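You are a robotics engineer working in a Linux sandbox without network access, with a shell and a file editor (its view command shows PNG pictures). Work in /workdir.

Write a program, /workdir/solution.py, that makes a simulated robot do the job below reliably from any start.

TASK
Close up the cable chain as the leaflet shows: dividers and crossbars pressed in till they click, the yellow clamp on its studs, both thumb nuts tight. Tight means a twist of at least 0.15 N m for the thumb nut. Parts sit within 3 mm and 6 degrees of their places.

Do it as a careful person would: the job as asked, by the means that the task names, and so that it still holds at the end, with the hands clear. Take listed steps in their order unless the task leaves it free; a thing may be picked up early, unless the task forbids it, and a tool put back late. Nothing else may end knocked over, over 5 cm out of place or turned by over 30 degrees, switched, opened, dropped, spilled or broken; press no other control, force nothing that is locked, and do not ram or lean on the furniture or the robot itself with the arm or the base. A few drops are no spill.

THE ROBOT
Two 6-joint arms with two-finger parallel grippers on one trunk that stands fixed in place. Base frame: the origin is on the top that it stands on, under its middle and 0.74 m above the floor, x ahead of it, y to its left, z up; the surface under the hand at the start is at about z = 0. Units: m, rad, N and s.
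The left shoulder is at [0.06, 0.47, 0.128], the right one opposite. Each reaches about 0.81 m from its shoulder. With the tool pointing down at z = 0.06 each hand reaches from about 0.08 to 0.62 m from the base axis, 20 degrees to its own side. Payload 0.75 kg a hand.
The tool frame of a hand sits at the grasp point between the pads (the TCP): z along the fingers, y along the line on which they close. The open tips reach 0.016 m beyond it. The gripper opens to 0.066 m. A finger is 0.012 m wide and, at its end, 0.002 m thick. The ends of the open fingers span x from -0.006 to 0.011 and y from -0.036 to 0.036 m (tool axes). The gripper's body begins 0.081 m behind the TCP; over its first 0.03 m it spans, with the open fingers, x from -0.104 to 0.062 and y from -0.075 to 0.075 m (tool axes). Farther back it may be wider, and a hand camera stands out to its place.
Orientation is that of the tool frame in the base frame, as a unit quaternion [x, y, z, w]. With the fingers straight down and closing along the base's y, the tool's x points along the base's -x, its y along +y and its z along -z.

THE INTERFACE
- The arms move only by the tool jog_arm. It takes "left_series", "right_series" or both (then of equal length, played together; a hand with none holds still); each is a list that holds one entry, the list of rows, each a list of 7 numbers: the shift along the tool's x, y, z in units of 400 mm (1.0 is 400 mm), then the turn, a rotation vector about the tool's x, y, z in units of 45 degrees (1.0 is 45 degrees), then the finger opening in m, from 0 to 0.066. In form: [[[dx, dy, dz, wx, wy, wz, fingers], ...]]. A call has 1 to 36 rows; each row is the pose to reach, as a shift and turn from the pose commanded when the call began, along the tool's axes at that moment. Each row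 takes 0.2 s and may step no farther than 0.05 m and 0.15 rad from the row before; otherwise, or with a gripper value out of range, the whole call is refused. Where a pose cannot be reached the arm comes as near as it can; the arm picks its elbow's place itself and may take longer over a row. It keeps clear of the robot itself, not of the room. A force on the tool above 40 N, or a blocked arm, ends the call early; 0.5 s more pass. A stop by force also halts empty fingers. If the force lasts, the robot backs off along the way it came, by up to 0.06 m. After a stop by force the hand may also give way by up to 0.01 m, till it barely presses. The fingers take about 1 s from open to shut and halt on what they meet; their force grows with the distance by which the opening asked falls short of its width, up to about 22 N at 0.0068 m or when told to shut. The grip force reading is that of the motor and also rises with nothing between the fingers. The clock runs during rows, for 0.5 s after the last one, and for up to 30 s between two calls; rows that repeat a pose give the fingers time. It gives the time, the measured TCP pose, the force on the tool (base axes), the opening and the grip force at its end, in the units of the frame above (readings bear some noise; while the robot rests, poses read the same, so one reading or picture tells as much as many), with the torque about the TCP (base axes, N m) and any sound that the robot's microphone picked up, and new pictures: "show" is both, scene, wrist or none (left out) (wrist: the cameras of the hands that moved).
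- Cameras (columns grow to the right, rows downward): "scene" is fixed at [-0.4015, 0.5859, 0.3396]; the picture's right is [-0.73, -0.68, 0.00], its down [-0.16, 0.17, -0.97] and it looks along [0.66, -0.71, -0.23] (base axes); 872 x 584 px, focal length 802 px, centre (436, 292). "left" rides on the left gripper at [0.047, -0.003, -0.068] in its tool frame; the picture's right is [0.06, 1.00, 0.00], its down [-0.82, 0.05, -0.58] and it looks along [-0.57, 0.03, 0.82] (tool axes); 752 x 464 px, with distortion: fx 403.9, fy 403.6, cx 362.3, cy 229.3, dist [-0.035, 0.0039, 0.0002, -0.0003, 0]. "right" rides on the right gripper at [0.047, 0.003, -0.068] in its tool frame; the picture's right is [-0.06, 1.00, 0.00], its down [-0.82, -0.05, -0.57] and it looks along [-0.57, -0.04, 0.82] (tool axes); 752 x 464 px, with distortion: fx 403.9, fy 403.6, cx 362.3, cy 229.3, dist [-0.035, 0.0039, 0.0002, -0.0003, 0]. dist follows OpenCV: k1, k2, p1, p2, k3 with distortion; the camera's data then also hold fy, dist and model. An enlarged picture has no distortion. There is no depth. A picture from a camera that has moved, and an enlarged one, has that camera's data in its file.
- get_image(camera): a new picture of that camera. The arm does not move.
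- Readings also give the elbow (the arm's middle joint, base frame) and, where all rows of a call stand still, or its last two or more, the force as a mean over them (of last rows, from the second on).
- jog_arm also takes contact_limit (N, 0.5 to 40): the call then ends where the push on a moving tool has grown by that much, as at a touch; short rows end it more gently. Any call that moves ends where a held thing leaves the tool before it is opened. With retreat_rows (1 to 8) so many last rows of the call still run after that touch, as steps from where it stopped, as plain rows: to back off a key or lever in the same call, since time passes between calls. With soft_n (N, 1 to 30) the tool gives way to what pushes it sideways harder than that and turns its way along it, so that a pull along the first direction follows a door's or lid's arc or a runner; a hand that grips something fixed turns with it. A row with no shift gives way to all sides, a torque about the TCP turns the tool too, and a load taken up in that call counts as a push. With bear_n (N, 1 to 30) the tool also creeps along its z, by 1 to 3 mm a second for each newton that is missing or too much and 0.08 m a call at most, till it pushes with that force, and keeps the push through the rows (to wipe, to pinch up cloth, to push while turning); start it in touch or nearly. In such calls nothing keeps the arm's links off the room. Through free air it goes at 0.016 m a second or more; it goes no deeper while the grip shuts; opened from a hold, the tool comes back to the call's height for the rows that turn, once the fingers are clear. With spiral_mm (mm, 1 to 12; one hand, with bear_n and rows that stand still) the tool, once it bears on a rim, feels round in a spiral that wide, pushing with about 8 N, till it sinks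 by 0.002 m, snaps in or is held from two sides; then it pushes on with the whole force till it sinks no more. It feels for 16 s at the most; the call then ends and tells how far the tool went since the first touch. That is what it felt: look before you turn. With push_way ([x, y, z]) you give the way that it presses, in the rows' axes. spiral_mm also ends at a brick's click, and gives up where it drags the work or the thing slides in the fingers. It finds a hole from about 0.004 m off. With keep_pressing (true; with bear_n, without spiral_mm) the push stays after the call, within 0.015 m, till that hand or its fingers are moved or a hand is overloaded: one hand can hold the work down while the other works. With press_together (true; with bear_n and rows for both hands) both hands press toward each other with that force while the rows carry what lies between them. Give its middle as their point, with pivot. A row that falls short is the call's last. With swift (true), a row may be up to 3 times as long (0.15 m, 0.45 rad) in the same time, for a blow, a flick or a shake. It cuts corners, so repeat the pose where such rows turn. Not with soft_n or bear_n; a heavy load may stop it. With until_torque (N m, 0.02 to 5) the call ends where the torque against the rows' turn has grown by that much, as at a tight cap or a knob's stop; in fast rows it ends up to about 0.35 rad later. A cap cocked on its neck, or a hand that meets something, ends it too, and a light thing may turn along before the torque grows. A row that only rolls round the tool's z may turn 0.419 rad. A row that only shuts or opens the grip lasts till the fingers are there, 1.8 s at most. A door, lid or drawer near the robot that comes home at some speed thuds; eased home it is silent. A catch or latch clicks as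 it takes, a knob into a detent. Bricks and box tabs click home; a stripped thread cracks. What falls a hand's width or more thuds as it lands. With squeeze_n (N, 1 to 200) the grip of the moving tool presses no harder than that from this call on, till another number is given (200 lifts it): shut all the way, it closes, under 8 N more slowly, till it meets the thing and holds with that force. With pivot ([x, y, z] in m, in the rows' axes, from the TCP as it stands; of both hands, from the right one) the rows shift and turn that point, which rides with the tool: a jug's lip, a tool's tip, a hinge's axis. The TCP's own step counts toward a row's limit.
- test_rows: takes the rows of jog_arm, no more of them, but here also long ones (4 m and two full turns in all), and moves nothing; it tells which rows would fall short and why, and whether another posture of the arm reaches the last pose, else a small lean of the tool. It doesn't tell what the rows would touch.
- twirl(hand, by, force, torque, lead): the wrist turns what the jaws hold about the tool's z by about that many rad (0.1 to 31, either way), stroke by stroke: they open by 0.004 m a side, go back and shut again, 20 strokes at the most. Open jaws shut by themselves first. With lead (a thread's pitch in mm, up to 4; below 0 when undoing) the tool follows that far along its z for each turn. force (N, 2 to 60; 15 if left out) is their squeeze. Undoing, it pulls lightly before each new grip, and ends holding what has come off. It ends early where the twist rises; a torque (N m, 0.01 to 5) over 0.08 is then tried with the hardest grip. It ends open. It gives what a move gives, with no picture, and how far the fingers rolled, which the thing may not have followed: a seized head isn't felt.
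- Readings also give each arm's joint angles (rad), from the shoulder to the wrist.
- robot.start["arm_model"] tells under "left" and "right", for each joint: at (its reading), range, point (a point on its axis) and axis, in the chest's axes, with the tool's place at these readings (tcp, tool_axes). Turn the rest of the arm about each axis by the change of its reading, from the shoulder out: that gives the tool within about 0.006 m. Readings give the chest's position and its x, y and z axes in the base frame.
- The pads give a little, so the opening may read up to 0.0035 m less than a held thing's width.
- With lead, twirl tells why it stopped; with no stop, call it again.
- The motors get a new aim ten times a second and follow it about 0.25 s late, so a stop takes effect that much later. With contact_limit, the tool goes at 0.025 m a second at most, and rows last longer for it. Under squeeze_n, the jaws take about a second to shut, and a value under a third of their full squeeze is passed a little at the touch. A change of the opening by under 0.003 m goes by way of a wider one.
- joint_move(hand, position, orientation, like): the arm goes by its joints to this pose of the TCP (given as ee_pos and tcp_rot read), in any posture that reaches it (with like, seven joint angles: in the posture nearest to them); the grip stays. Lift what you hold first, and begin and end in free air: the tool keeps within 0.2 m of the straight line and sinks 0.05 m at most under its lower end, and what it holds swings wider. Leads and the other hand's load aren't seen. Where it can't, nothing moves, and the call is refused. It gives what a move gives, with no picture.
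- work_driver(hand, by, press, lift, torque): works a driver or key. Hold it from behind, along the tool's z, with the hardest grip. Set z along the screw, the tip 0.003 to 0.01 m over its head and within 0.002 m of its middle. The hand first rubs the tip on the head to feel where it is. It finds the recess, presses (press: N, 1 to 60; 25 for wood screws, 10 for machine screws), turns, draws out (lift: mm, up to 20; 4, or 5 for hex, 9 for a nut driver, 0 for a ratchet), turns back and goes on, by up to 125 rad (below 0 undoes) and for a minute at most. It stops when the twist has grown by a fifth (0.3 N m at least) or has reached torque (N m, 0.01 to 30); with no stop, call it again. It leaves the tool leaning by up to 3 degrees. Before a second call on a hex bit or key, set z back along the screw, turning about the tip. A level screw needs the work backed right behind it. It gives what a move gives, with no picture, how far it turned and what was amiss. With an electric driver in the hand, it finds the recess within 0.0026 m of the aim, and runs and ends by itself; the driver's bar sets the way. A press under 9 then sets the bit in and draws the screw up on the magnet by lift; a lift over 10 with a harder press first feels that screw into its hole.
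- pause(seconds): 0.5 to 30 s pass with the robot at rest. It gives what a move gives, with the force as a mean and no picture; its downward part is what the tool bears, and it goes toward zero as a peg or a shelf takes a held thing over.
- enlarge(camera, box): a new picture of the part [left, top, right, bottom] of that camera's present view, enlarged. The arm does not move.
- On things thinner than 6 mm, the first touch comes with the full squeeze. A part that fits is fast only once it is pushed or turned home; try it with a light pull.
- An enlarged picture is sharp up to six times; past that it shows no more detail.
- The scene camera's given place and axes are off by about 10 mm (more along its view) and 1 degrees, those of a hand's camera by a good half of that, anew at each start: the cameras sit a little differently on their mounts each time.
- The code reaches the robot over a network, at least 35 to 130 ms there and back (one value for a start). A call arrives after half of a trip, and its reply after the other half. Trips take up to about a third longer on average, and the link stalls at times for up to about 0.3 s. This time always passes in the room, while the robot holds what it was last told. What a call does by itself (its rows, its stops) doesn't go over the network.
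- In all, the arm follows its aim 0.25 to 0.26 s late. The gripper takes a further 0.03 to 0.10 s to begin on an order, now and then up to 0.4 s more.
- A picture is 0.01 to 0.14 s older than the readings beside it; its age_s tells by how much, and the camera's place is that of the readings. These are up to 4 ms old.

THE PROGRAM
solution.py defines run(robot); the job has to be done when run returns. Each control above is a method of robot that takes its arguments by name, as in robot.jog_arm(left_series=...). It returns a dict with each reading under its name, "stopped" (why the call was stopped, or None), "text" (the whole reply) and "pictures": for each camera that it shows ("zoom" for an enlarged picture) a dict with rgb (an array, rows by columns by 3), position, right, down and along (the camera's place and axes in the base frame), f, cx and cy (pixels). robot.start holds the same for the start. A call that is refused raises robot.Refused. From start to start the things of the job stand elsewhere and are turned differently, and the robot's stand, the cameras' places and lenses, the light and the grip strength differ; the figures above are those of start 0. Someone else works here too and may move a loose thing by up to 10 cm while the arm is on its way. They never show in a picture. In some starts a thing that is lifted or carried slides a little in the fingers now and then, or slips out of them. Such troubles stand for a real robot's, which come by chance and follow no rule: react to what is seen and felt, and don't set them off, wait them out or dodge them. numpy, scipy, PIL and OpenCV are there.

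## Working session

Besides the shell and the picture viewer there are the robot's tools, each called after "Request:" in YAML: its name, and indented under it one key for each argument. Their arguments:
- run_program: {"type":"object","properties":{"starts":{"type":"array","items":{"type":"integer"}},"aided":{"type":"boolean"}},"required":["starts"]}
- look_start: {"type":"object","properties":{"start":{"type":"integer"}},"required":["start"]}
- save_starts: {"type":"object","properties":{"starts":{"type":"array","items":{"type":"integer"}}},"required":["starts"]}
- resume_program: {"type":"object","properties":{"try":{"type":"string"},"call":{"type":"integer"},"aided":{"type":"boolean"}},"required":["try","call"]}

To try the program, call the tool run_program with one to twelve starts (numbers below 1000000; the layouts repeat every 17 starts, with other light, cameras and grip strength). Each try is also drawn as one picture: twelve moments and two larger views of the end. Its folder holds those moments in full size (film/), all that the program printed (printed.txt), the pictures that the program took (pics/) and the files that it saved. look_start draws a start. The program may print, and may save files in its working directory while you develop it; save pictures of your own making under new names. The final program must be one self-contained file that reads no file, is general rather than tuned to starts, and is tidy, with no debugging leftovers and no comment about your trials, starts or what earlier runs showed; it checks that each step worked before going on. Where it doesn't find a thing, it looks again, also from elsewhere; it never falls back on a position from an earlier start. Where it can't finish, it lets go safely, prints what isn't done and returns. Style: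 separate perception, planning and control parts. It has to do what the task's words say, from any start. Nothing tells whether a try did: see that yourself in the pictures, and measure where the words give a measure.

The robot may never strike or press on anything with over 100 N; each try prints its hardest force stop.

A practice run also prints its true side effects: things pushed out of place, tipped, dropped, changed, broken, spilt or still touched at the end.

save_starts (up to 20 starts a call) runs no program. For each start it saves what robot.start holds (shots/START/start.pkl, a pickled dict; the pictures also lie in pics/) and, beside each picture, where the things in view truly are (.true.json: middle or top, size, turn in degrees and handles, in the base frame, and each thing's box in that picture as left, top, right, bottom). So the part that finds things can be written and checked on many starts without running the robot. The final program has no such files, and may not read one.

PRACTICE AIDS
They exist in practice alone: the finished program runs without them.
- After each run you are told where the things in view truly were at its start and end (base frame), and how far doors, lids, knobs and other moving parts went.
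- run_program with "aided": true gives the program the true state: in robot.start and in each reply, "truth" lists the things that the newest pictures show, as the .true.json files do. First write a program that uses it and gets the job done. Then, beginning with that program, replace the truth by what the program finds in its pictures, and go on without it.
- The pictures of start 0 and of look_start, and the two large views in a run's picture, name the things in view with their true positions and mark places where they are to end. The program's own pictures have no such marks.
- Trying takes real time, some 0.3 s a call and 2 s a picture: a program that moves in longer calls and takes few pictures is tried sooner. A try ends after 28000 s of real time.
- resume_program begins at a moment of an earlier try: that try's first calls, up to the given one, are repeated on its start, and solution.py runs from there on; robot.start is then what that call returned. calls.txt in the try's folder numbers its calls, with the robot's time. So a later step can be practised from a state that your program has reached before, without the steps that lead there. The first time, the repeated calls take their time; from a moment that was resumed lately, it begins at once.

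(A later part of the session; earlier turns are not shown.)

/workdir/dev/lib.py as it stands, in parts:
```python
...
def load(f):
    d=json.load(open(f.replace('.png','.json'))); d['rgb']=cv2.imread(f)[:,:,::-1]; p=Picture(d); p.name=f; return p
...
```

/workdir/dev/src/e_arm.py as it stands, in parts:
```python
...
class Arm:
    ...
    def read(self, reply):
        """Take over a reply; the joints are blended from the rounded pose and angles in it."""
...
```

```bash
cd /workdir/dev; cat spy.py x1.py e7.py e8.py e9.py lib.py build.py montage.py
```

```text
import pickle
np.set_printoptions(precision=2,suppress=True,linewidth=220)
def tw(t): v=twist_of(t); return np.r_[v[:3]*1000,np.degrees(v[3:])]
class Spy:
    def __init__(s,r): s._r=r; s.start=r.start; s.Refused=r.Refused; s.log=[]; s.last=r.start
    def __getattr__(s,name):
        def call(**kw):
            r=getattr(s._r,name)(**kw); s.last=r
            s.log.append((name,kw,{**{k:v for k,v in r.items() if k!='pictures'},'shown':list(r.get('pictures',{}))}))
            return r
        return call
    def save(s): pickle.dump(s.log,open('log.pkl','wb'))
def extra(r):
    return ' | '.join(l for l in r['text'].split('\n') if not l.startswith(('left_','right_','chest','time_s','left joints','right joints')))
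def run(robot):
    robot=Spy(robot)
    try: go(robot)
    finally: robot.save()
def nominal(h):
    s=1 if h=='left' else -1
    ax=np.column_stack([[0.06*s,0.9982,0],[-0.8165,0.049*s,-0.575],[-0.574,0.0345*s,0.818]])
    return pose((0.047,-0.003*s,-0.0676),Rotation.from_matrix(ax).as_rotvec())
def find_mount(p,h,gap):
    g=inverse(nominal(h)); best=None; M=fingers_model(gap)
    for d in [(0,0,0),(6,0,0),(-6,0,0),(0,6,0),(0,-6,0),(0,0,8),(0,0,-8)]:
        r=fit_edges(p,M,g,[.008]*3+[.006]*3,ground=g@shift(0,0,.2)@turn(180,0,0),reaches=(30,12,5,3),start=shift(*np.array(d)*MM)@g,spacing=3)
        if best is None or r.count>best.count: best=r
    return best
def down(x,y,z,yaw=0): return shift(x*MM,y*MM,z*MM)@turn(z=yaw)@DOWN@shift(*-FINGERTIP)
class X:
    def __init__(s,robot,W):
        s.robot=robot; st=robot.start
        am=st.get('arm_model') or pickle.load(open('/workdir/shots/4/start.pkl','rb'))['arm_model']
        s.cal=Calibration({h:Kinematics(am[h],st['chest position']) for h in SIDES}); s.cal.first_guess=W
        s.arms={h:Arm(robot,h,s.cal) for h in SIDES}; s.T={}
    def pic(s,h): 
        r=s.arms[h].reply
        return Picture(r['pictures'][h] if h in r.get('pictures',{}) else s.robot.get_image(camera=h)['pictures'][h])
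    def mount(s,h):
        p=s.pic(h); r=find_mount(p,h,s.arms[h].gap); s.T[h]=r.placed; print('mount',h,tw(nominal(h)@r.placed),round(r.support,2),r.count)
    def look(s,h,others=(),first=False,p=None):
        a=s.arms[h]; p=p or s.pic(h); T=s.T[h]; g=T@inverse(a.hand)@s.cal.station
        oth=[(fingers_model(a.gap),T)]+[(m,T@t) for m,t in others]; best=None
        for d in ([(0,0,0),(4,0,0),(-4,0,0),(0,4,0),(0,-4,0),(0,0,4),(0,0,-4)] if first else [(0,0,0)]):
            r=fit_edges(p,STATION,g,[.03]*3+[.1]*3,others=oth,reaches=(30,16,8,4,3) if first else (12,5,3),start=turn(*d)@g)
            if best is None or r.count>best.count: best=r
        e0=tw(inverse(a.hand)@s.cal.station@inverse(best.placed)@T)
        s.cal.learn(h,a.joints,inverse(T)@best.placed,best.doubt*4)
        print('look',h,round(best.support,2),best.count,'miss',e0,'after',tw(inverse(a.hand)@s.cal.station@inverse(best.placed)@T))
        return p
    def at(s,h): return inverse(s.cal.station)@s.arms[h].hand
    def tip(s,h): return carry(s.at(h),FINGERTIP)*1000
    def err(s,h,target):
        H=s.at(h); return np.r_[(carry(H,FINGERTIP)-carry(target,FINGERTIP))*1000,np.degrees(rotvec_of(H@inverse(target)))]
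    def fine(s,h,target,n=6,tol=0.25,verbose=True):
        E=[]
        for k in range(n):
            s.arms[h].move(s.cal.station@target,step=.03); e=s.err(h,target); E.append(e[:3])
            if np.abs(e[:2]).max()<tol and abs(e[2])<1: break
        if verbose: print('  fine',*np.round(E,1),e[3:],(s.arms[h].lag*1000).round(0))
    def held(s,h,model,guess,slack,p=None):
        a=s.arms[h]; p=p or s.pic(h); T=s.T[h]; g=T@inverse(a.hand)@s.cal.station
        r=fit_edges(p,model,T@guess,slack,others=[(fingers_model(a.gap),T),(STATION,g)],ground=g,reaches=(10,5,3),spacing=2)
        print('held',tw(inverse(guess)@inverse(T)@r.placed),round(r.support,2),r.count,np.sqrt(np.diag(r.doubt))*([1000]*3+[57]*3))
        return inverse(T)@r.placed
    def loose(s,h,model,guess,slack=[.01,.01,.002,.02,.02,.1],reaches=(24,12,5,3),others=()):
        a=s.arms[h]; p=s.pic(h); T=s.T[h]; g=T@inverse(a.hand); W=g@s.cal.station
        r=fit_edges(p,model,g@guess,slack,others=[(fingers_model(a.gap),T),(STATION,W)]+[(m,g@t) for m,t in others],ground=W,reaches=reaches,spacing=3)
        B=inverse(g)@r.placed; print('loose',tw(inverse(guess)@B),round(r.support,2),r.count,np.sqrt(np.diag(r.doubt))*([1000]*3+[57]*3))
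        return B
    def take(s,h,model,B,rel,opening,slack=[.002,.003,.002,.03,.03,.03]):
        a=s.arms[h]; a.opening=opening
        a.move(shift(z=.12)@B@rel,shift(z=.06)@B@rel,show='wrist'); B=s.loose(h,model,B)
        a.move(shift(z=.02)@B@rel,step=.03,show='wrist'); B=s.loose(h,model,B,reaches=(8,4,3))
        a.move(B@rel,step=.015); print('at grasp',tw(inverse(B@rel)@a.hand))
        a.grip(0.0); print(a.gap,extra(a.reply)); G=inverse(a.hand)@B
        a.move(shift(z=.08)@a.hand,step=.03,show='wrist')
        return s.held(h,model,G,slack)
def go(robot):
    T=robot.start['truth']
    d=np.array([t['centre'] for t in T if 'divider' in t['name']])
    x=X(robot,shift(d[0,0]+.15,d[:,1].mean(),0)); L,R=x.arms['left'],x.arms['right']; S=lambda: x.cal.station
    h='right'; A=R
    def where(tag): print(tag,tw(inverse(seat)@x.at(h)@G).round(1),A.force,(A.lag*1000).round(0),extra(A.reply))
    Z=lambda:(x.at(h)@G)[2,3]
    def aim(target,rad):
        n=len(robot.log); ok=A.aim(G,S()@target,rad); where('aim %s %d'%(ok,len(robot.log)-n))
    L.move(down(330,400,200,0))
    R.move(down(330,-420,260,-30),show='wrist'); x.mount(h)
    R.move(S()@down(-40,-180,150,0),show='wrist'); x.look(h,first=True)
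    R.move(S()@down(0,-180,150,180),show='wrist'); x.look(h); print('wrist',x.cal.state[28:34]*1000)
    G=x.take(h,CLAMP,shift(.099,-.282,.009)@turn(z=-81),down(0,-28,-5,90),0.04)
    seat=shift(0,-.215,.025)@turn(z=-90); goal=lambda z: S()@shift(z=z*MM)@seat@inverse(G)
    R.move(goal(70),goal(40),show='wrist'); p=x.look(h,[(CLAMP,G)]); G=x.held(h,CLAMP,G,[.002,.002,.002,.03,.03,.03],p)
    R.move(goal(35),step=.03); where('hover')
    aim(shift(z=.032)@seat,.058)
    R.sink(Z()-0.051); where('sunk')
    if Z()<0.054:
        R.move(goal(2),step=.01); where('down')
    R.relax(); R.grip(0.04); where('open')
    R.move(shift(z=.08)@R.hand,step=.03)
    G=x.take(h,NUT,shift(.27,-.269,.008)@turn(z=-156),turn(z=156-6+15)@down(-2.5,0,-2,0),0.04,[.002,.002,.002,.03,.03,.1])
    print('G',G[:3,3]*1000,'wrist',x.cal.state[28:34]*1000)
    seat=shift(-.058,-.215,.042)@turn(z=heading(x.at(h)@G)-heading(x.at(h))+180)
    R.move(goal(50),goal(24),show='wrist'); p=x.look(h,[(NUT,G),(CLAMP,inverse(x.at(h))@shift(0,-.215,.025)@turn(z=-90))]); G=x.held(h,NUT,G,[.002,.002,.002,.03,.03,.1],p)
    R.move(goal(17),step=.03); where('hover')
    aim(shift(z=.014)@seat,.005)
    R.sink(Z()-0.050); where('sunk')
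    R.sink(0.003,1); where('sunk')
    R.sink(0.003,1,show='wrist'); where('sunk')
    for k in range(14):
        t0=R.reply['time_s']; q0=R.joints[5]
        ok=R.roll(2.7-R.joints[5] if k==0 else 4.5,pace=0.3,until_torque=0.2)
        where('stroke %.2f tw %.2f gap %.1f'%(R.joints[5]-q0,R.twist,R.gap*1000))
        if not ok: break
        R.relax(); R.grip(0.032); R.roll(-4.5); R.grip(0.0)
    for k in range(6):
        q0=R.joints[5]; R.play([R.command+np.eye(6)[5]*.012]*3); print('more %.3f tw %.2f lag %.0f'%(R.joints[5]-q0,R.twist,R.lag[5]*1000),extra(R.reply))
    R.relax(); R.grip(.04); R.move(shift(z=.02)@R.hand,step=.03,show='wrist'); x.look(h); x.loose(h,NUT,S()@seat,[.002,.002,.005,.02,.02,.3])
    R.move(shift(z=.06)@R.hand,step=.03)
    R.move(down(330,-420,200,0))
    h='left'; A=L
    L.move(S()@down(-60,330,260,60),show='wrist'); x.mount('left')
    L.move(S()@down(-40,60,150,0),show='wrist'); x.look('left',first=True)
    for (bx,by,yaw),y in zip(((.3,.352,1),(.248,.358,0),(.392,.355,-2)),(90,30,-30)):
        G=x.take(h,CROSSBAR,shift(bx,by,.012)@turn(z=yaw),down(0,24,-2,-90),0.034)
        seat=shift(0,y*MM,.05)@turn(z=90)
        L.move(goal(50),goal(16),show='wrist'); p=x.look(h,[(CROSSBAR,G)]); G=x.held(h,CROSSBAR,G,[.001,.001,.001,.01,.01,.01],p)
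        L.move(goal(11),step=.03); where('hover')
        aim(shift(z=.007)@seat,.053)
        L.sink(Z()-0.052); where('sunk')
        L.sink(max(0.001,Z()-.051),2); where('press')
        if y==30:
            for f in (8,14,20,26):
                L.sink(0.001,f); where('press %d'%f)
                if 'heard' in L.reply['text']: break
        L.relax(); L.grip(0.034); where('open')
        L.move(S()@down(-30,y,66,0),step=.03,show='wrist'); B=x.loose(h,CROSSBAR,S()@seat,[.003]*3+[.03]*3)
        if apart(B,S()@seat)[0]>0.0025: L.move(S()@down(-30,y,100,0)); continue
        L.opening=0.0; L.move(S()@down(0,y,62,0),step=.03); L.grip(0.0)
        L.sink(x.tip(h)[2]*MM-.054)
        for f in (4,8,12,16,20,25,30):
            L.sink(0.001,f); print(f,x.tip(h).round(1),L.force,extra(L.reply))
            if 'heard' in L.reply['text']: break
        L.relax(); L.opening=0.034
        L.move(S()@down(-30,y,80,0),step=.03,show='wrist'); x.loose(h,CROSSBAR,S()@seat,[.003]*3+[.03]*3)
def go(robot):
    x=X(robot,shift(.355,.025,0)); R=x.arms['right']; R.opening=0.032
    T=inverse(nominal('right'))@pose(np.array([6.53,.31,-5.07])*MM,np.radians([-.2,.37,-.45]))
    R.play([R.command]*2)
    H=R.hand; z0=H[2,3]-0.0046
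    R.sink(0.0046); R.sink(R.hand[2,3]-z0); print('sunk',(R.hand[2,3]-z0)*1000)
    hold=R.joints+R.neutral
    R.play([hold]); R.roll(-4.5)
    def nutyaw():
        p=Picture(robot.get_image(camera='right')['pictures']['right']); best=None
        for a in (0,10,20):
            g=T@shift(0,0,.0175)@turn(180,0,0)@turn(z=a)
            r=fit_edges(p,NUT,g,[.003]*3+[.02,.02,.5],others=[(fingers_model(R.gap),T)],ground=g@shift(z=-.04),reaches=(10,5,3),spacing=2)
            if best is None or r.count>best.count: best=r
        N=inverse(T)@best.placed
        return 'nut in hand %s yaw %.1f n %d'%((N[:3,3]*1000).round(1),heading(N)%30,best.count)
    def where(tag): print(tag,'j7 %.1f'%np.degrees(R.joints[5]),((R.hand-H)[:3,3]*1000).round(1),'tw %.2f gap %.1f lag %.0f'%(R.twist,R.gap*1000,R.lag[5]*1000),nutyaw(),extra(R.reply))
    for k in range(5):
        R.grip(0.0); q0=R.joints[5]
        ok=R.roll(4.5,pace=0.3,until_torque=0.15); where('stroke %.2f'%(R.joints[5]-q0))
        if not ok: break
        R.grip(0.032); R.roll(-4.5)
    if R.joints[5]>1: R.grip(0.032); R.roll(-3.14); R.grip(0.0)
    for k in range(16):
        q0=R.joints[5]; R.play([R.command+np.eye(6)[5]*.08]*4); where('more')
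    for k in range(12):
        q0=R.joints[5]; R.play([R.command-np.eye(6)[5]*.08]*4); where('undo')
    R.relax(); R.grip(.04,show='wrist')
def go(robot):
    T=robot.start['truth']
    d=np.array([t['centre'] for t in T if 'divider' in t['name']]); y0=round(d[:,1].mean()/.025)*.025
    x=X(robot,shift(d[0,0]+.15,y0,0)); L,R=x.arms['left'],x.arms['right']; S=lambda: x.cal.station
    h='right'; A=R
    L.move(down(330,400,200,0))
    R.move(down(330,-420,260,-30),show='wrist'); x.mount(h)
    R.move(S()@down(-40,-180,150,0),show='wrist'); x.look(h,first=True)
    if y0>0:
        M=CLAMP; B=S()@shift(.072,-.084,.009); yaw=180; top=18; off=(3,-20); way=(35,0)
        R.move(S()@down(60,-130,110,170),show='wrist')
    else:
        M=NUT; B=S()@shift(.056,-.240,.009); yaw=90; top=18; off=(2,-2); way=(30,-25)
        R.move(S()@down(56,-250,70,90),show='wrist')
    x.look(h); B=x.loose(h,M,B,[.005,.005,.003,.1,.1,.3],reaches=(12,6,3)); P=(inverse(S())@B); print(tw(P))
    px,py=P[0,3]*1000+off[0],P[1,3]*1000+off[1]
    lean=lambda H,a: H@shift(*FINGERTIP)@turn(y=a)@shift(*-FINGERTIP)
    H=lambda dx,dy,z: S()@lean(down(px+dx,py+dy,z,yaw),-10)
    R.opening=0; R.move(H(0,0,80)); R.grip(0); R.move(H(0,0,top+5),step=.02,show='wrist'); print(x.tip(h))
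    R.sink(x.tip(h)[2]*MM-top*MM,2); print('touch',x.tip(h),R.force)
    c=R.command; q=R.joints; dq=R.joints_for(shift(way[0]*MM,way[1]*MM)@R.hand)-q
    R.play([c+dq*(k+1)/10 for k in range(10)],show='wrist'); print('dragged',x.tip(h),R.force,extra(R.reply))
    R.relax(); R.opening=.04; R.move(shift(z=.06)@R.hand,step=.03,show='wrist')
import glob, json, pickle, os, sys, time
D=os.path.dirname(os.path.abspath(__file__))
for f in sorted(glob.glob(D+'/src/*.py')):
    exec(compile(open(f).read(),f,'exec'))
exec(open(D+'/geo.py').read())
from montage import montage
np.set_printoptions(precision=2,suppress=True,linewidth=220)
def load(f):
    d=json.load(open(f.replace('.png','.json'))); d['rgb']=cv2.imread(f)[:,:,::-1]; p=Picture(d); p.name=f; return p
def overlay(pic,things,ground,which=(0,),scale=2,reach=3):
    im=cv2.resize(np.clip(pic.rgb[:,:,::-1],0,255).astype(np.uint8),None,fx=scale,fy=scale,interpolation=cv2.INTER_CUBIC)
    for w in which:
        o=Outline(pic,things,ground,w,spacing=4)
        if not len(o.points): continue
        px=pic.project(carry(things[w][1],o.points)); fo,we=o.match(pic,things[w][1],reach)
        for p,f,wt in zip(px,fo,we):
            e=np.linalg.norm(p-f); c=(0,0,255) if wt==0 else (0,255,0) if e<1 else (0,255,255)
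            cv2.circle(im,tuple(int(round(x*16)) for x in (p+0.5)*scale-0.5),int(16*max(1,scale*0.6)),c,-1,cv2.LINE_AA,4)
    return im
def render(pic,things,ground,step=2):
    u,v=np.meshgrid(np.arange(0,pic.width,step),np.arange(0,pic.height,step))
    h=Hits(pic.rays(np.stack([u,v],-1).reshape(-1,2)),things,ground)
    return (np.exp(h.expected())-12).reshape(u.shape+(3,))[:,:,::-1].clip(0,255).astype(np.uint8)
def tw(t): v=twist_of(t); return np.r_[v[:3]*1000,np.degrees(v[3:])]
import glob,sys,os
D=os.path.dirname(os.path.abspath(__file__))
text=''.join(open(f).read() for f in sorted(glob.glob(D+'/src/*.py')))
for f in sys.argv[1:]: text+='\n\n'+open(D+'/'+f).read()
open(D+'/../solution.py','w').write(text.rstrip()+'\n')
compile(text,'solution.py','exec'); print('built',len(text.splitlines()))
import sys, cv2, numpy as np
def montage(imgs, cols, scale=1.0):
    imgs=[cv2.resize(i,None,fx=scale,fy=scale,interpolation=cv2.INTER_AREA if scale<1 else cv2.INTER_CUBIC) for i in imgs]
    h=max(i.shape[0] for i in imgs); w=max(i.shape[1] for i in imgs)
    rows=(len(imgs)+cols-1)//cols
    M=np.zeros((rows*h,cols*w,3),np.uint8)
    for k,i in enumerate(imgs):
        r,c=divmod(k,cols); M[r*h:r*h+i.shape[0],c*w:c*w+i.shape[1]]=i
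    return M
if __name__=='__main__':
    out=sys.argv[1]; cols=int(sys.argv[2]); scale=float(sys.argv[3])
    ims=[]
    for f in sys.argv[4:]:
        im=cv2.imread(f); cv2.putText(im,'/'.join(f.split('/')[-3:]),(5,20),cv2.FONT_HERSHEY_SIMPLEX,0.6,(0,255,255),2); ims.append(im)
    cv2.imwrite(out,montage(ims,cols,scale))
```

```bash
cd /workdir; ls runs shots shots/0 shots/0/pics; cat dev/geo.py dev/base.py; python3 - <<'E'
import json,glob
print(open(glob.glob('/workdir/shots/0/pics/*left.true.json')[0]).read()[:3000])
E
```

```text
runs:
002_start1
003_start4
004_start4
005_start4
006_start10
006_start15
007_start4
008_start4
009_start1
010_start1
011_start1
012_start1
013_start1
014_start1
014_start2
015_start1
016_start1
017_start1
018_start1
019_start1
020_start1
021_start1
022_start1
023_start1
023_start18
024_start1
024_start18
025_start1
026_start1
027_start1
028_start0
028_start4

shots:
0
1
10
11
12
13
14
15
16
2
3
4
5
6
7
8
9

shots/0:
pics
start.pkl

shots/0/pics:
000_left.json
000_left.png
000_left.true.json
000_right.json
000_right.png
000_right.true.json
000_scene.json
000_scene.png
000_scene.true.json
G=dict(pitch=60, inner=50, outer=57, top=54, notch=7.5, notchz=48, toothw=18.5, shoulder=42.5, chamf=1.0,
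       disc_r=21, disc_x=60, disc_z=27, pin_r=6.3, pin_x=61, floor_w=29.5, floor_z=10, floor_lo=2, slot_x=16.8, slot_w=5.1, slot_l=15.2,
       hose_x=33.4, hose_z=20, hose_r=8, hose_a=198, hose_b=-250.5, b1_r=8.8, b1_l=13, b2_r=6.2, b2_l=24,
       stud_x=58, stud_y=-214.5, stud_top=50, stud_r=3, yb_x=71.5, yb_w=23, yb_z=19, pl_x=75, pl_a=-181, pl_b=-262, pl_z=3,
       tab_x=74, tab_w=28, tab_z=3, br_a=-180, br_b=-198, br_z=43, br_i=51, br_o=56,
       cb_w=22, cb_l=49, cb_t=14, cb_top=54, cb_lo=46, 
       rack_x=-150, rack_w=33, rack_l=125, rack_z=12, rack_L=138, rack_b=3, dv_w=13, dv_t=2, dv_top=48, dv_c=3, dv_p=44)
def station(g, dividers=True):
    from types import SimpleNamespace as NS
    g=NS(**g); S=[]
    for k in range(6):
        y=(2.5-k)*g.pitch; h=g.pitch/2-0.2
        tn=g.toothw+(h-g.toothw)*(g.top-g.notchz)/(g.top-g.shoulder)
        for s in (-1,1):
            S.append(prism('plate',[(y-g.toothw,0),(y+g.toothw,0),(y+h,g.top-g.shoulder),(y+h,g.shoulder),(y+tn,g.notchz),(y-tn,g.notchz),(y-h,g.shoulder),(y-h,g.top-g.shoulder)],0,s*g.inner,s*g.outer))
            for t in (-1,1):
                S.append(prism('plate',[(y+t*g.notch,g.notchz),(y+t*tn,g.notchz),(y+t*g.toothw,g.top),(y+t*(g.notch+g.chamf),g.top),(y+t*g.notch,g.top-g.chamf)],0,s*g.inner,s*g.outer))
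            S.append(rod('plate',(y-g.pitch/2,g.disc_z),g.disc_r,0,s*g.outer,s*g.disc_x))
            S.append(rod('pin',(y-g.pitch/2,g.disc_z),g.pin_r,0,s*g.disc_x,s*g.pin_x,12))
            if k%2: S.append(box('hole',around(s*g.slot_x,g.slot_w),around(y,g.slot_l),(g.floor_z-1,g.floor_z+0.01)))
        S.append(box('floor',(-g.inner,g.inner),around(y,g.floor_w),(g.floor_lo,g.floor_z)))
    for m,x in (('blue',-g.hose_x),('green',0),('red',g.hose_x)):
        S.append(rod(m,(x,g.hose_z),g.hose_r,1,g.hose_b,g.hose_a))
        for y,s in ((g.hose_a,1),(g.hose_b,-1)):
            S.append(rod('brass',(x,g.hose_z),g.b1_r,1,y,y+s*g.b1_l))
            S.append(rod('brass',(x,g.hose_z),g.b2_r,1,y+s*g.b1_l,y+s*g.b2_l))
    S.append(box('yellow',(-g.yb_x,g.yb_x),around(g.stud_y,g.yb_w),(g.pl_z,g.yb_z)))
    S.append(box('steel',(-g.pl_x,g.pl_x),(g.pl_b,g.pl_a),(0,g.pl_z)))
    for s in (-1,1):
        S.append(rod('stud',(s*g.stud_x,g.stud_y),g.stud_r,2,g.yb_z,g.stud_top,12))
        S.append(box('steel',(s*g.outer,s*g.tab_x),around(2.5*g.pitch,g.tab_w),(0,g.tab_z)))
        S.append(box('steel',(s*g.br_i,s*g.br_o),(g.br_b,g.br_a),(g.pl_z,g.br_z)))
        S.append(box('grey',(s*g.cb_l,s*g.outer),around(2.5*g.pitch,g.cb_t),(g.notchz,g.cb_top)))
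    S.append(box('grey',(-g.cb_l,g.cb_l),around(2.5*g.pitch,g.cb_w),(g.cb_lo,g.cb_top)))
    S.append(box('rack',around(g.rack_x,g.rack_w),(-g.rack_l,g.rack_l),(g.rack_b,g.rack_z)))
    S.append(box('rack',around(g.rack_x,g.rack_w),(-g.rack_L,g.rack_L),(0,g.rack_b)))
    S.append(box('shade',(-g.inner,g.inner),(g.pl_a,165),(-1,0.05)))
    if dividers:
      for k in range(6):
        y=(2.5-k)*g.dv_p; x=g.rack_x
        S.append(prism('orange',[(x-g.dv_w,g.rack_z),(x+g.dv_w,g.rack_z),(x+g.dv_w,g.dv_top-g.dv_c),(x+g.dv_w-g.dv_c,g.dv_top),(x-g.dv_w+g.dv_c,g.dv_top),(x-g.dv_w,g.dv_top-g.dv_c)],1,y-g.dv_t,y+g.dv_t))
    return Model(S)

def fingers(gap):
    S=[]; h=gap/2
    for s in (-1,1):
        tip=np.array([(-2.55,h,16),(7.55,h,16),(7.55,h+1.5,16),(-2.55,h+1.5,16)])*[1,s,1]
        root=np.array([(-22.9,h+5.66,-40),(18.3,h+5.66,-40),(18.3,h+27.1,-40),(-22.9,h+27.1,-40)])*[1,s,1]
        S.append(Solid('finger',tip,root))
        S.append(box('unknown',(-30,22),(s*(h+5),s*(h+60)),(-47,-37)))
    return Model(S)
def nominal(h):
    s=1 if h=='left' else -1
    ax=np.column_stack([[0.06*s,0.9982,0],[-0.8165,0.049*s,-0.575],[-0.574,0.0345*s,0.818]])
    return pose((0.047,-0.003*s,-0.0676),Rotation.from_matrix(ax).as_rotvec())
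def mount(p,h,gap=66):
    g=inverse(nominal(h)); best=None; M=fingers(gap)
    for d in [(0,0,0),(6,0,0),(-6,0,0),(0,6,0),(0,-6,0),(0,0,8),(0,0,-8)]:
        r=fit_edges(p,M,g,[.008]*3+[.003]*3,ground=g@shift(0,0,.2)@turn(180,0,0),reaches=(30,12,5,3),start=shift(*np.array(d)*MM)@g,spacing=3)
        if best is None or r.count>best.count: best=r
    return best.placed
import numpy as np, pickle
from scipy.spatial.transform import Rotation as Rot
np.set_printoptions(precision=4, suppress=True, linewidth=200)
def down(yaw=0.0, pitch=0.0):
    R0=np.diag([-1.,1.,-1.])
    return Rot.from_euler('z',yaw,degrees=True).as_matrix()@R0@Rot.from_euler('y',pitch,degrees=True).as_matrix()
class Bot:
    def __init__(s,robot):
        s.r=robot; s.last=robot.start; s.gap={'left':0.066,'right':0.066}; s.log=[]; s.n=0
    def call(s,name,**kw):
        r=getattr(s.r,name)(**kw); s.n+=1
        if 'left_ee_pos' in r or 'right_ee_pos' in r: s.last={**s.last,**r}
        s.log.append((s.n,name,kw,{k:v for k,v in r.items() if k!='pictures'}))
        return r
    def save(s): pickle.dump(s.log,open('log.pkl','wb'))
    def pose(s,h): return np.array(s.last[h+'_ee_pos']),Rot.from_quat(s.last[h+'_tcp_rot']).as_matrix()
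    def rel(s,h,dp,rv=(0,0,0),gap=None,step=0.03,hold=0,**kw):
        if gap is not None: s.gap[h]=gap
        dp=np.array(dp,float); rv=np.array(rv,float)
        n=int(max(1,np.ceil(np.linalg.norm(dp)/step),np.ceil(np.linalg.norm(rv)/0.14)))
        rows=[list(dp*k/n/0.4)+list(rv*k/n/(np.pi/4))+[s.gap[h]] for k in list(range(1,n+1))+[n]*hold]
        return s.call('jog_arm',**{h+'_series':[[[float(x) for x in r] for r in rows]]},**kw)
    def to(s,h,p,R,**kw):
        p0,R0=s.pose(h)
        return s.rel(h,R0.T@(np.array(p)-p0),Rot.from_matrix(R0.T@R).as_rotvec(),**kw)
    def err(s,h,p,R):
        p0,R0=s.pose(h); return (p0-np.array(p))*1000, np.degrees(Rot.from_matrix(R0@R.T).as_rotvec())
{"time_s": 0.0, "things": [{"name": "hose clamp", "centre": [0.254, -0.441, 0.009], "size": [0.024, 0.144, 0.018], "yaw": -126.0, "tilt": 0, "foot_top_z": [0.0, 0.018]}, {"name": "hose divider", "centre": [0.205, 0.085, 0.026], "size": [0.026, 0.004, 0.044], "yaw": 0.0, "tilt": 0, "foot_top_z": [0.004, 0.048]}, {"name": "hose divider", "centre": [0.205, 0.041, 0.026], "size": [0.026, 0.004, 0.044], "yaw": 0.0, "tilt": 0, "foot_top_z": [0.004, 0.048]}, {"name": "hose divider", "centre": [0.205, -0.003, 0.026], "size": [0.026, 0.004, 0.044], "yaw": 0.0, "tilt": 0, "foot_top_z": [0.004, 0.048]}, {"name": "hose divider", "centre": [0.205, -0.047, 0.026], "size": [0.026, 0.004, 0.044], "yaw": 0.0, "tilt": 0, "foot_top_z": [0.004, 0.048]}, {"name": "hose divider", "centre": [0.205, -0.091, 0.026], "size": [0.026, 0.004, 0.044], "yaw": 0.0, "tilt": 0, "foot_top_z": [0.004, 0.048]}, {"name": "hose divider", "centre": [0.205, -0.135, 0.026], "size": [0.026, 0.004, 0.044], "yaw": 0.0, "tilt": 0, "foot_top_z": [0.004, 0.048]}, {"name": "crossbar", "centre": [0.136, 0.229, 0.004], "size": [0.022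, 0.114, 0.008], "yaw": 34.0, "tilt": 0, "foot_top_z": [0.0, 0.008]}, {"name": "crossbar", "centre": [0.216, 0.307, 0.012], "size": [0.022, 0.114, 0.008], "yaw": 2.0, "tilt": 0, "foot_top_z": [0.008, 0.016]}, {"name": "crossbar", "centre": [0.26, 0.23, 0.009], "size": [0.022, 0.114, 0.008], "yaw": -2.0, "tilt": 5, "foot_top_z": [0.0, 0.018]}, {"name": "crossbar", "centre": [0.352, 0.308, 0.012], "size": [0.022, 0.114, 0.008], "yaw": -1.0, "tilt": 0, "foot_top_z": [0.008, 0.016], "box": [609, 82, 756, 133]}, {"name": "crossbar", "centre": [0.43, 0.242, 0.009], "size": [0.022, 0.114, 0.008], "yaw": 2.0, "tilt": 6, "foot_top_z": [0.0, 0.019], "box": [495, 171, 639, 212]}, {"name": "thumb nut", "centre": [0.453, -0.04, 0.008], "size": [0.024, 0.024, 0.016], "yaw": 101.0, "tilt": 0, "foot_top_z": [0.0, 0.016], "box": [217, 169, 236, 201]}, {"name": "thumb nut", "centre": [0.411, -0.265, 0.009], "size": [0.024, 0.024, 0.016], "yaw": -167.0, "tilt": 0, "foot_top_z": [0.001, 0.017]}, {"name": "cable chain leaflet", "centre": [0.596, -0.009, 0.133], "size": [0.42, 0.193, 0.265], "yaw": -87.0, "tilt": 0, "foot_top_z": [0.0, 0.265], "box": [-33, 228, 514, 474]}]}
```

```bash
cd /workdir; for r in runs/*; do echo $r $(ls $r/pics/*.png 2>/dev/null | wc -l) $(ls $r/pics/*.true.json 2>/dev/null | wc -l); done; ls runs/026*; cat runs/026*/printed.txt | cut -c1-220 | head -120
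```

```text
runs/002_start1 3 0
runs/003_start4 9 0
runs/004_start4 18 0
runs/005_start4 30 0
runs/006_start10 8 0
runs/006_start15 8 0
runs/007_start4 16 0
runs/008_start4 17 0
runs/009_start1 17 0
runs/010_start1 3 0
runs/011_start1 3 0
runs/012_start1 3 0
runs/013_start1 18 0
runs/014_start1 3 0
runs/014_start2 3 0
runs/015_start1 3 0
runs/016_start1 3 0
runs/017_start1 9 0
runs/018_start1 3 0
runs/019_start1 8 0
runs/020_start1 3 0
runs/021_start1 26 0
runs/022_start1 44 0
runs/023_start1 3 0
runs/023_start18 3 0
runs/024_start1 3 0
runs/024_start18 3 0
runs/025_start1 29 0
runs/026_start1 1 0
runs/027_start1 31 0
runs/028_start0 9 0
runs/028_start4 9 0
calls.txt
film
film.png
log.pkl
pics
printed.txt
solution.py
sunk 1.688827249242554
stroke 4.48 [ 0.6 -0.6 -2.7] tw 0.18 gap 22.7 lag 18 [2.6 1.7 0.6] 27.4 
stroke 0.34 [-0.9  1.2 -2. ] tw -0.16 gap 22.5 lag 0 [-2.  -1.6  0.2] 27.0 stopped in row 3 (right hand): the torque grew by the amount asked; the commanded pose is now the measured one
more -0.003 [-0.9  1.1 -2. ] tw -0.01 gap 22.4 lag 15 [1.5 2.4 0.4] 27.1 
more 0.001 [-0.9  1.2 -2. ] tw 0.10 gap 22.4 lag 26 [1.7 2.1 1.8] 27.0 
more 0.007 [-0.9  1.2 -2. ] tw 0.15 gap 22.4 lag 31 [ 0.  -0.3  0.8] 26.6 
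more 0.017 [-0.9  1.2 -2. ] tw 0.16 gap 22.4 lag 26 [-0.3 -1.5  1. ] 26.8 
more 0.017 [-0.9  1.2 -2. ] tw 0.18 gap 22.4 lag 20 [-0.5 -0.6 -0.2] 26.8 
more 0.007 [-0.9  1.2 -2. ] tw 0.16 gap 22.4 lag 25 [-0.2 -1.1 -0.1] 26.7 
more 0.012 [-0.9  1.3 -2. ] tw 0.16 gap 22.4 lag 26 [-0.4 -0.7 -0.2] 27.0 
more 0.012 [-0.9  1.3 -2. ] tw 0.17 gap 22.4 lag 25 [-0.2 -0.5  0.1] 27.4 
more 0.046 [-0.8  1.3 -2. ] tw 0.19 gap 22.4 lag 29 [0.  0.6 1.1] 26.8 
more 0.052 [-0.8  1.4 -2. ] tw 0.24 gap 22.5 lag 28 [ 0.3 -0.2  0.9] 27.2 
more 0.047 [-0.7  1.4 -2. ] tw 0.25 gap 22.5 lag 31 [ 0.6  0.1 -0.1] 27.2 
more 0.050 [-0.6  1.4 -2.1] tw 0.30 gap 22.5 lag 31 [2.3 4.3 1.5] 26.6 
more 0.049 [-0.6  1.6 -2.1] tw 0.29 gap 22.5 lag 32 [3.9 3.3 1.5] 27.3 
more 0.050 [-0.5  1.7 -2. ] tw 0.25 gap 22.8 lag 32 [-3. -4. -1.] 28.1 
undo -0.002 [-0.9  0.7 -2. ] tw -0.10 gap 22.8 lag -0 [0.6 0.7 5.2] 27.2 
undo -0.011 [-0.9  0.7 -2. ] tw -0.12 gap 22.8 lag -1 [-2.3 -3.6  0.7] 27.1 
undo -0.007 [-1.   0.7 -2.1] tw -0.18 gap 22.8 lag -5 [2.4 1.9 2.1] 26.8 
undo -0.020 [-1.2  0.8 -2. ] tw -0.09 gap 22.7 lag 3 [-0.6 -0.5  0.1] 27.3 
undo -0.013 [-1.2  0.8 -2. ] tw -0.11 gap 22.7 lag 4 [-2.8 -2.6 -0.3] 26.5 
undo -0.012 [-1.3  0.8 -2. ] tw -0.13 gap 22.7 lag 4 [-2.4 -3.4 -1. ] 27.4 
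undo -0.014 [-1.3  0.8 -1.9] tw -0.12 gap 22.5 lag 6 [0.5 3.  1.3] 26.9 
undo -0.007 [-1.3  0.8 -1.9] tw -0.13 gap 22.5 lag 1 [-3.5 -3.   0.5] 27.0 
undo -0.012 [-1.4  0.8 -2. ] tw -0.15 gap 22.5 lag 1 [0.3 0.5 3.6] 27.2 
undo -0.018 [-1.4  0.8 -1.9] tw -0.10 gap 22.5 lag 7 [-3.8 -2.8 -0.2] 26.8 
```

```bash
cd /workdir; cat runs/027*/printed.txt | cut -c1-200 | head -120; python3 dev/montage.py pics/m1.png 3 0.6 shots/0/pics/000_left.png shots/0/pics/000_right.png shots/5/pics/000_left.png shots/5/pics/000_right.png shots/8/pics/000_left.png shots/8/pics/000_right.png shots/12/pics/000_left.png shots/12/pics/000_right.png shots/13/pics/000_left.png
```

```text
sunk 1.4160033612992464
stroke 4.48 j7 147.7 [ 0.6 -0.8 -2.9] tw 0.19 gap 22.7 lag 19 nut in hand [-0.1 -0.  19. ] yaw 7.6 n 177 
stroke 0.33 j7 -89.9 [-1.   1.4 -2.2] tw -0.15 gap 22.5 lag 0 nut in hand [ 1.  -0.2 19.6] yaw 15.8 n 155 stopped in row 3 (right hand): the torque grew by the amount asked; the commanded pose is now 
more j7 -87.5 [-1.   1.5 -2.2] tw 0.17 gap 22.4 lag 39 nut in hand [ 1.  -0.2 19.5] yaw 15.0 n 161 
more j7 -83.0 [-0.9  1.6 -2.2] tw 0.21 gap 22.4 lag 40 nut in hand [ 1.  -0.2 19.6] yaw 13.6 n 142 
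more j7 -78.6 [-0.8  1.7 -2.3] tw 0.28 gap 22.5 lag 42 nut in hand [ 1.1 -0.2 19.5] yaw 12.1 n 118 
more j7 -74.1 [-0.8  1.9 -2.3] tw 0.32 gap 22.5 lag 44 nut in hand [ 1.1 -0.2 19.5] yaw 10.0 n 122 
more j7 -69.9 [-0.5  1.9 -2.1] tw 0.36 gap 22.8 lag 51 nut in hand [ 1.3 -0.2 19.5] yaw 5.7 n 119 
more j7 -64.9 [-0.2  1.7 -2.1] tw 0.29 gap 23.0 lag 44 nut in hand [ 0.8 -0.2 19.6] yaw 1.9 n 136 
more j7 -60.3 [-0.   1.7 -2. ] tw 0.21 gap 23.0 lag 43 nut in hand [ 0.7 -0.2 19.6] yaw 27.9 n 131 
more j7 -55.1 [ 0.1  1.6 -2.2] tw 0.19 gap 22.7 lag 33 nut in hand [ 0.5 -0.2 19.7] yaw 23.1 n 142 
more j7 -50.6 [ 0.4  1.6 -2.2] tw 0.14 gap 22.5 lag 34 nut in hand [ 0.5 -0.2 19.8] yaw 18.3 n 159 
more j7 -46.4 [ 0.5  1.4 -2.1] tw 0.21 gap 22.4 lag 40 nut in hand [ 0.4 -0.1 19.8] yaw 14.1 n 156 
more j7 -41.8 [ 0.6  1.4 -2.1] tw 0.32 gap 22.5 lag 41 nut in hand [ 0.2 -0.1 19.9] yaw 10.5 n 130 
more j7 -37.0 [ 0.6  1.1 -2.1] tw 0.34 gap 22.7 lag 36 nut in hand [-0.  -0.1 19.9] yaw 6.0 n 122 
more j7 -32.3 [ 0.7  1.2 -2. ] tw 0.29 gap 23.0 lag 35 nut in hand [ 0.1 -0.1 19.9] yaw 1.6 n 112 
more j7 -27.9 [ 0.8  1.  -1.9] tw 0.22 gap 23.0 lag 38 nut in hand [ 0.  -0.1 20. ] yaw 27.4 n 118 
more j7 -22.8 [ 1.   1.2 -2. ] tw 0.09 gap 22.5 lag 29 nut in hand [ 0.2 -0.  20. ] yaw 22.4 n 102 
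more j7 -18.1 [ 0.9  0.8 -1.7] tw 0.12 gap 22.4 lag 26 nut in hand [-0.4 -0.  19.8] yaw 17.9 n 109 
undo j7 -20.6 [ 0.9  0.8 -1.7] tw -0.28 gap 22.5 lag -9 nut in hand [-0.5 -0.  20. ] yaw 19.3 n 99 
undo j7 -25.5 [ 0.8  0.8 -1.7] tw -0.23 gap 22.5 lag -4 nut in hand [-0.5 -0.1 19.9] yaw 20.2 n 105 
undo j7 -30.3 [ 0.8  0.8 -1.7] tw -0.17 gap 22.5 lag 0 nut in hand [-0.4 -0.1 19.9] yaw 20.1 n 105 
undo j7 -35.3 [ 0.7  0.8 -1.8] tw -0.17 gap 22.5 lag 6 nut in hand [-0.4 -0.1 19.9] yaw 20.0 n 108 
undo j7 -40.0 [ 0.6  0.9 -1.8] tw -0.13 gap 22.5 lag 9 nut in hand [-0.4 -0.1 19.8] yaw 19.6 n 127 
undo j7 -44.7 [ 0.6  0.9 -1.8] tw -0.07 gap 22.5 lag 11 nut in hand [-0.4 -0.1 19.8] yaw 19.6 n 151 
undo j7 -49.1 [ 0.5  0.9 -1.8] tw -0.10 gap 22.5 lag 8 nut in hand [-0.4 -0.1 19.8] yaw 19.5 n 167 
undo j7 -54.2 [ 0.4  0.9 -1.8] tw -0.04 gap 22.5 lag 16 nut in hand [-0.4 -0.2 19.8] yaw 19.4 n 158 
undo j7 -58.6 [ 0.4  0.9 -1.8] tw -0.00 gap 22.5 lag 14 nut in hand [-0.4 -0.2 19.8] yaw 19.4 n 141 
undo j7 -63.1 [ 0.4  0.5 -2. ] tw -0.06 gap 22.5 lag 13 nut in hand [-0.4 -0.2 19.8] yaw 19.4 n 127 
undo j7 -67.5 [ 0.4  0.4 -2. ] tw -0.06 gap 22.5 lag 10 nut in hand [-0.4 -0.2 19.8] yaw 19.3 n 119 
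undo j7 -72.2 [ 0.2  0.4 -2. ] tw -0.02 gap 22.5 lag 11 nut in hand [-0.5 -0.2 19.8] yaw 19.0 n 121 
```

View /workdir/pics/m1.png

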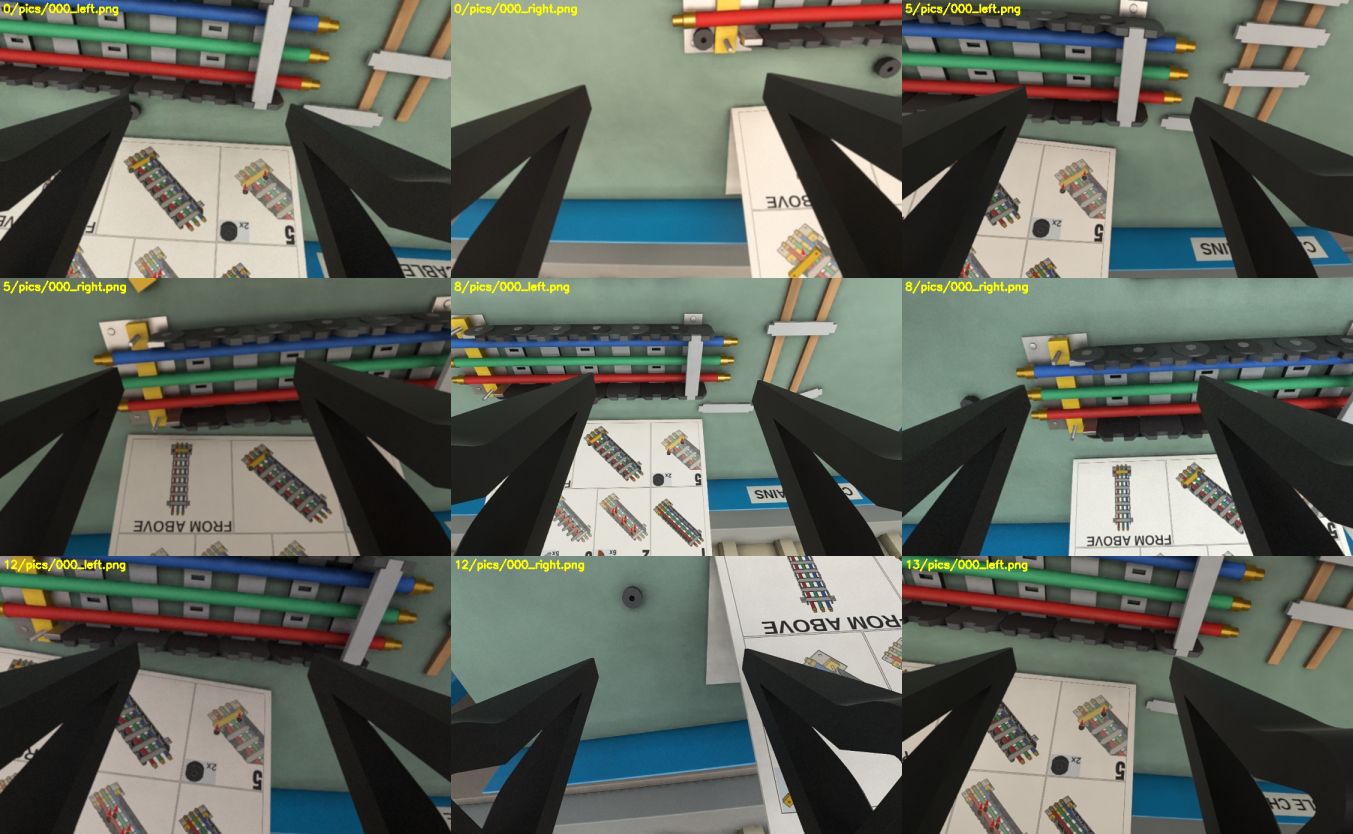

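```bash
cd /workdir/dev; python3 - <<'E'
import pickle,numpy as np
np.set_printoptions(precision=3,suppress=True,linewidth=200)
s=pickle.load(open('../shots/4/start.pkl','rb'))
for k,v in s['arm_model']['left'].items(): print(k,np.array(v) if not isinstance(v,str) else v)
print([k for k in s])
for r in ('023_start1','023_start18'):
    L=pickle.load(open(f'../runs/{r}/log.pkl','rb'))
    print(r,len(L)); 
    t=[x[2].get('truth') for x in L if x[2].get('truth')]
    if t: print([(a['name'],a['centre']) for a in t[0]][:4])
print(s['text'][:1500])
E
head -c 1500 ../runs/023_start18/printed.txt; ls ../runs/023_start18 ../runs/023_start18/film
```

```text
at [ 0.913  0.342  0.     1.09  -0.     1.72   0.911]
range [[-3.054  3.054]
 [-1.815  1.222]
 [ 0.     0.   ]
 [ 0.035  3.107]
 [-3.054  3.054]
 [-1.833  2.199]
 [-3.054  3.054]]
point [[ 0.06   0.47  -0.048]
 [ 0.06   0.47   0.   ]
 [ 0.06   0.47   0.   ]
 [ 0.156  0.346  0.263]
 [ 0.277  0.189  0.29 ]
 [ 0.338  0.111  0.304]
 [ 0.337  0.112  0.199]]
axis [[ 0.     0.    -1.   ]
 [ 0.791  0.611  0.   ]
 [ 0.     0.     0.   ]
 [ 0.791  0.611  0.   ]
 [-0.606  0.784 -0.138]
 [ 0.791  0.611  0.   ]
 [ 0.007 -0.009  1.   ]]
slides [False False False False False False False]
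tcp [0.336 0.113 0.104]
tool_axes [[-1.     0.001  0.006]
 [ 0.001  1.     0.009]
 [-0.006  0.009 -1.   ]]
['stopped', 'text', 'time_s', 'left_ee_pos', 'left_tcp_rot', 'left_wrist_force', 'left_moment', 'left_finger_gap', 'left_finger_force', 'left_joint angles', 'left_elbow', 'right_ee_pos', 'right_tcp_rot', 'right_wrist_force', 'right_moment', 'right_finger_gap', 'right_finger_force', 'right_joint angles', 'right_elbow', 'chest position', 'chest axes', 'pictures', 'arm_model']
023_start1 20
[('hose clamp', [0.099, -0.282, 0.009]), ('hose divider', [0.205, 0.135, 0.026]), ('hose divider', [0.205, 0.091, 0.026]), ('hose divider', [0.205, 0.047, 0.026])]
023_start18 20
[('hose clamp', [0.099, -0.282, 0.009]), ('hose divider', [0.205, 0.135, 0.026]), ('hose divider', [0.205, 0.091, 0.026]), ('hose divider', [0.205, 0.047, 0.026])]
time_s: 0.0
left_ee_pos: [0.3362, 0.1127, 0.2322]
left_tcp_rot: [0.0, 1.0, 0.004, -0.003]
left_wrist_force: [-1.1, 0.5, 0.2]
left_moment: [0.0, -0.02, -0.02]
left_finger_gap: 0.0661
left_finger_force: 0.0
left_joint angles: [0.913, 0.342, 0.0, 1.091, 0.0, 1.721, 0.911]
left_elbow: [0.156, 0.3461, 0.3909]
right_ee_pos: [0.3096, -0.1716, 0.2329]
right_tcp_rot: [-0.001, 1.0, -0.003, -0.004]
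right_wrist_force: [-0.8, -0.2, -0.4]
right_moment: [-0.03, 0.01, -0.01]
right_finger_gap: 0.0661
right_finger_force: 0.0
right_joint angles: [0.873, 0.106, 0.0, 1.422, 0.003, 1.623, 0.869]
right_elbow: [0.119, -0.4, 0.42]
chest position: [0.0001, 0.0, 0.1281]
chest axes: [[1.0, 0.0, 0.0], [0.0, 1.0, 0.0], [0.0, 0.0, 1.0]]
variant 0
l (355, 115) 2.5 3 [-0.4 -0.2 -0.2] [0.3 0.2 0.4] [ 0.9 -0.2  0.2] [-0.1 -0.1 -0.7] rot [-0.2  0.  -0. ] down [-1.   0.  -5.9] [ 1.  1.  1.  1. -1.  1.] [  2.  12.  12.  -0. -10.   2.]
l (355, 115) 2.5 5 [ 0.2 -0.3 -0.6] [0.2 0.4 0.1] [0.  0.2 0.5] [-0.4 -0.8 -0.2] rot [-0.  -0.  -0.1] down [-0.6  0.1 -5.1] [ 1.  1.  1.  1. -1.  1.] [-0. 16.  8.  3. -6.  4.]
l (355, 115) 4 3 [ 0.2 -0.3 -0. ] [-0.4  0.4  0.1] [ 0.  -0.1 -0.1] [0.7 0.5 0.6] rot [-0.   0.  -0.1] down [-1.8 -0.6 -6.1] [ 1.  1.  1.  1. -1.  1.] [ 0. 18.  4.  0. -3. -0.]
Traceback (most recent call last):
  File "solution.py", line 756, in run
    try: go(robot)
         ~~^^^^^^^
  File "solution.py", line 841, in go
    A.play(rows); e=(carry(A.hand,FINGERTIP)-carry(H,FINGERTIP))*1000; E.append(e)
    ~~~~~~^^^^^^
  File "solution.py", line 647, in play
    self.read(self.robot.jog_arm(**{self.side + '_series': [rows]}, **options))
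              ~~~~~~~~~~~~~~~~~~^^^^^^^^^^^^^^^^^^^^^^^^^^^^^^^^^^^^^^^^^^^^^^
  File "solution.py", line 747, in call
    r=getattr(s._r,name)(**kw); s.last=r
Refused: row../runs/023_start18:
calls.txt
film
film.png
log.pkl
pics
printed.txt
solution.py

../runs/023_start18/film:
00_0s.png
01_6s.png
02_6s.png
03_12s.png
04_12s.png
05_17s.png
06_17s.png
07_24s.png
08_24s.png
09_29s.png
10_29s.png
11_33s.png
```

```bash
cd /workdir; python3 dev/montage.py pics/m1.png 2 0.75 shots/12/pics/000_scene.png shots/3/pics/000_scene.png runs/023_start18/pics/000_scene.png runs/023_start1/pics/000_scene.png
```

```text
(no output)
```

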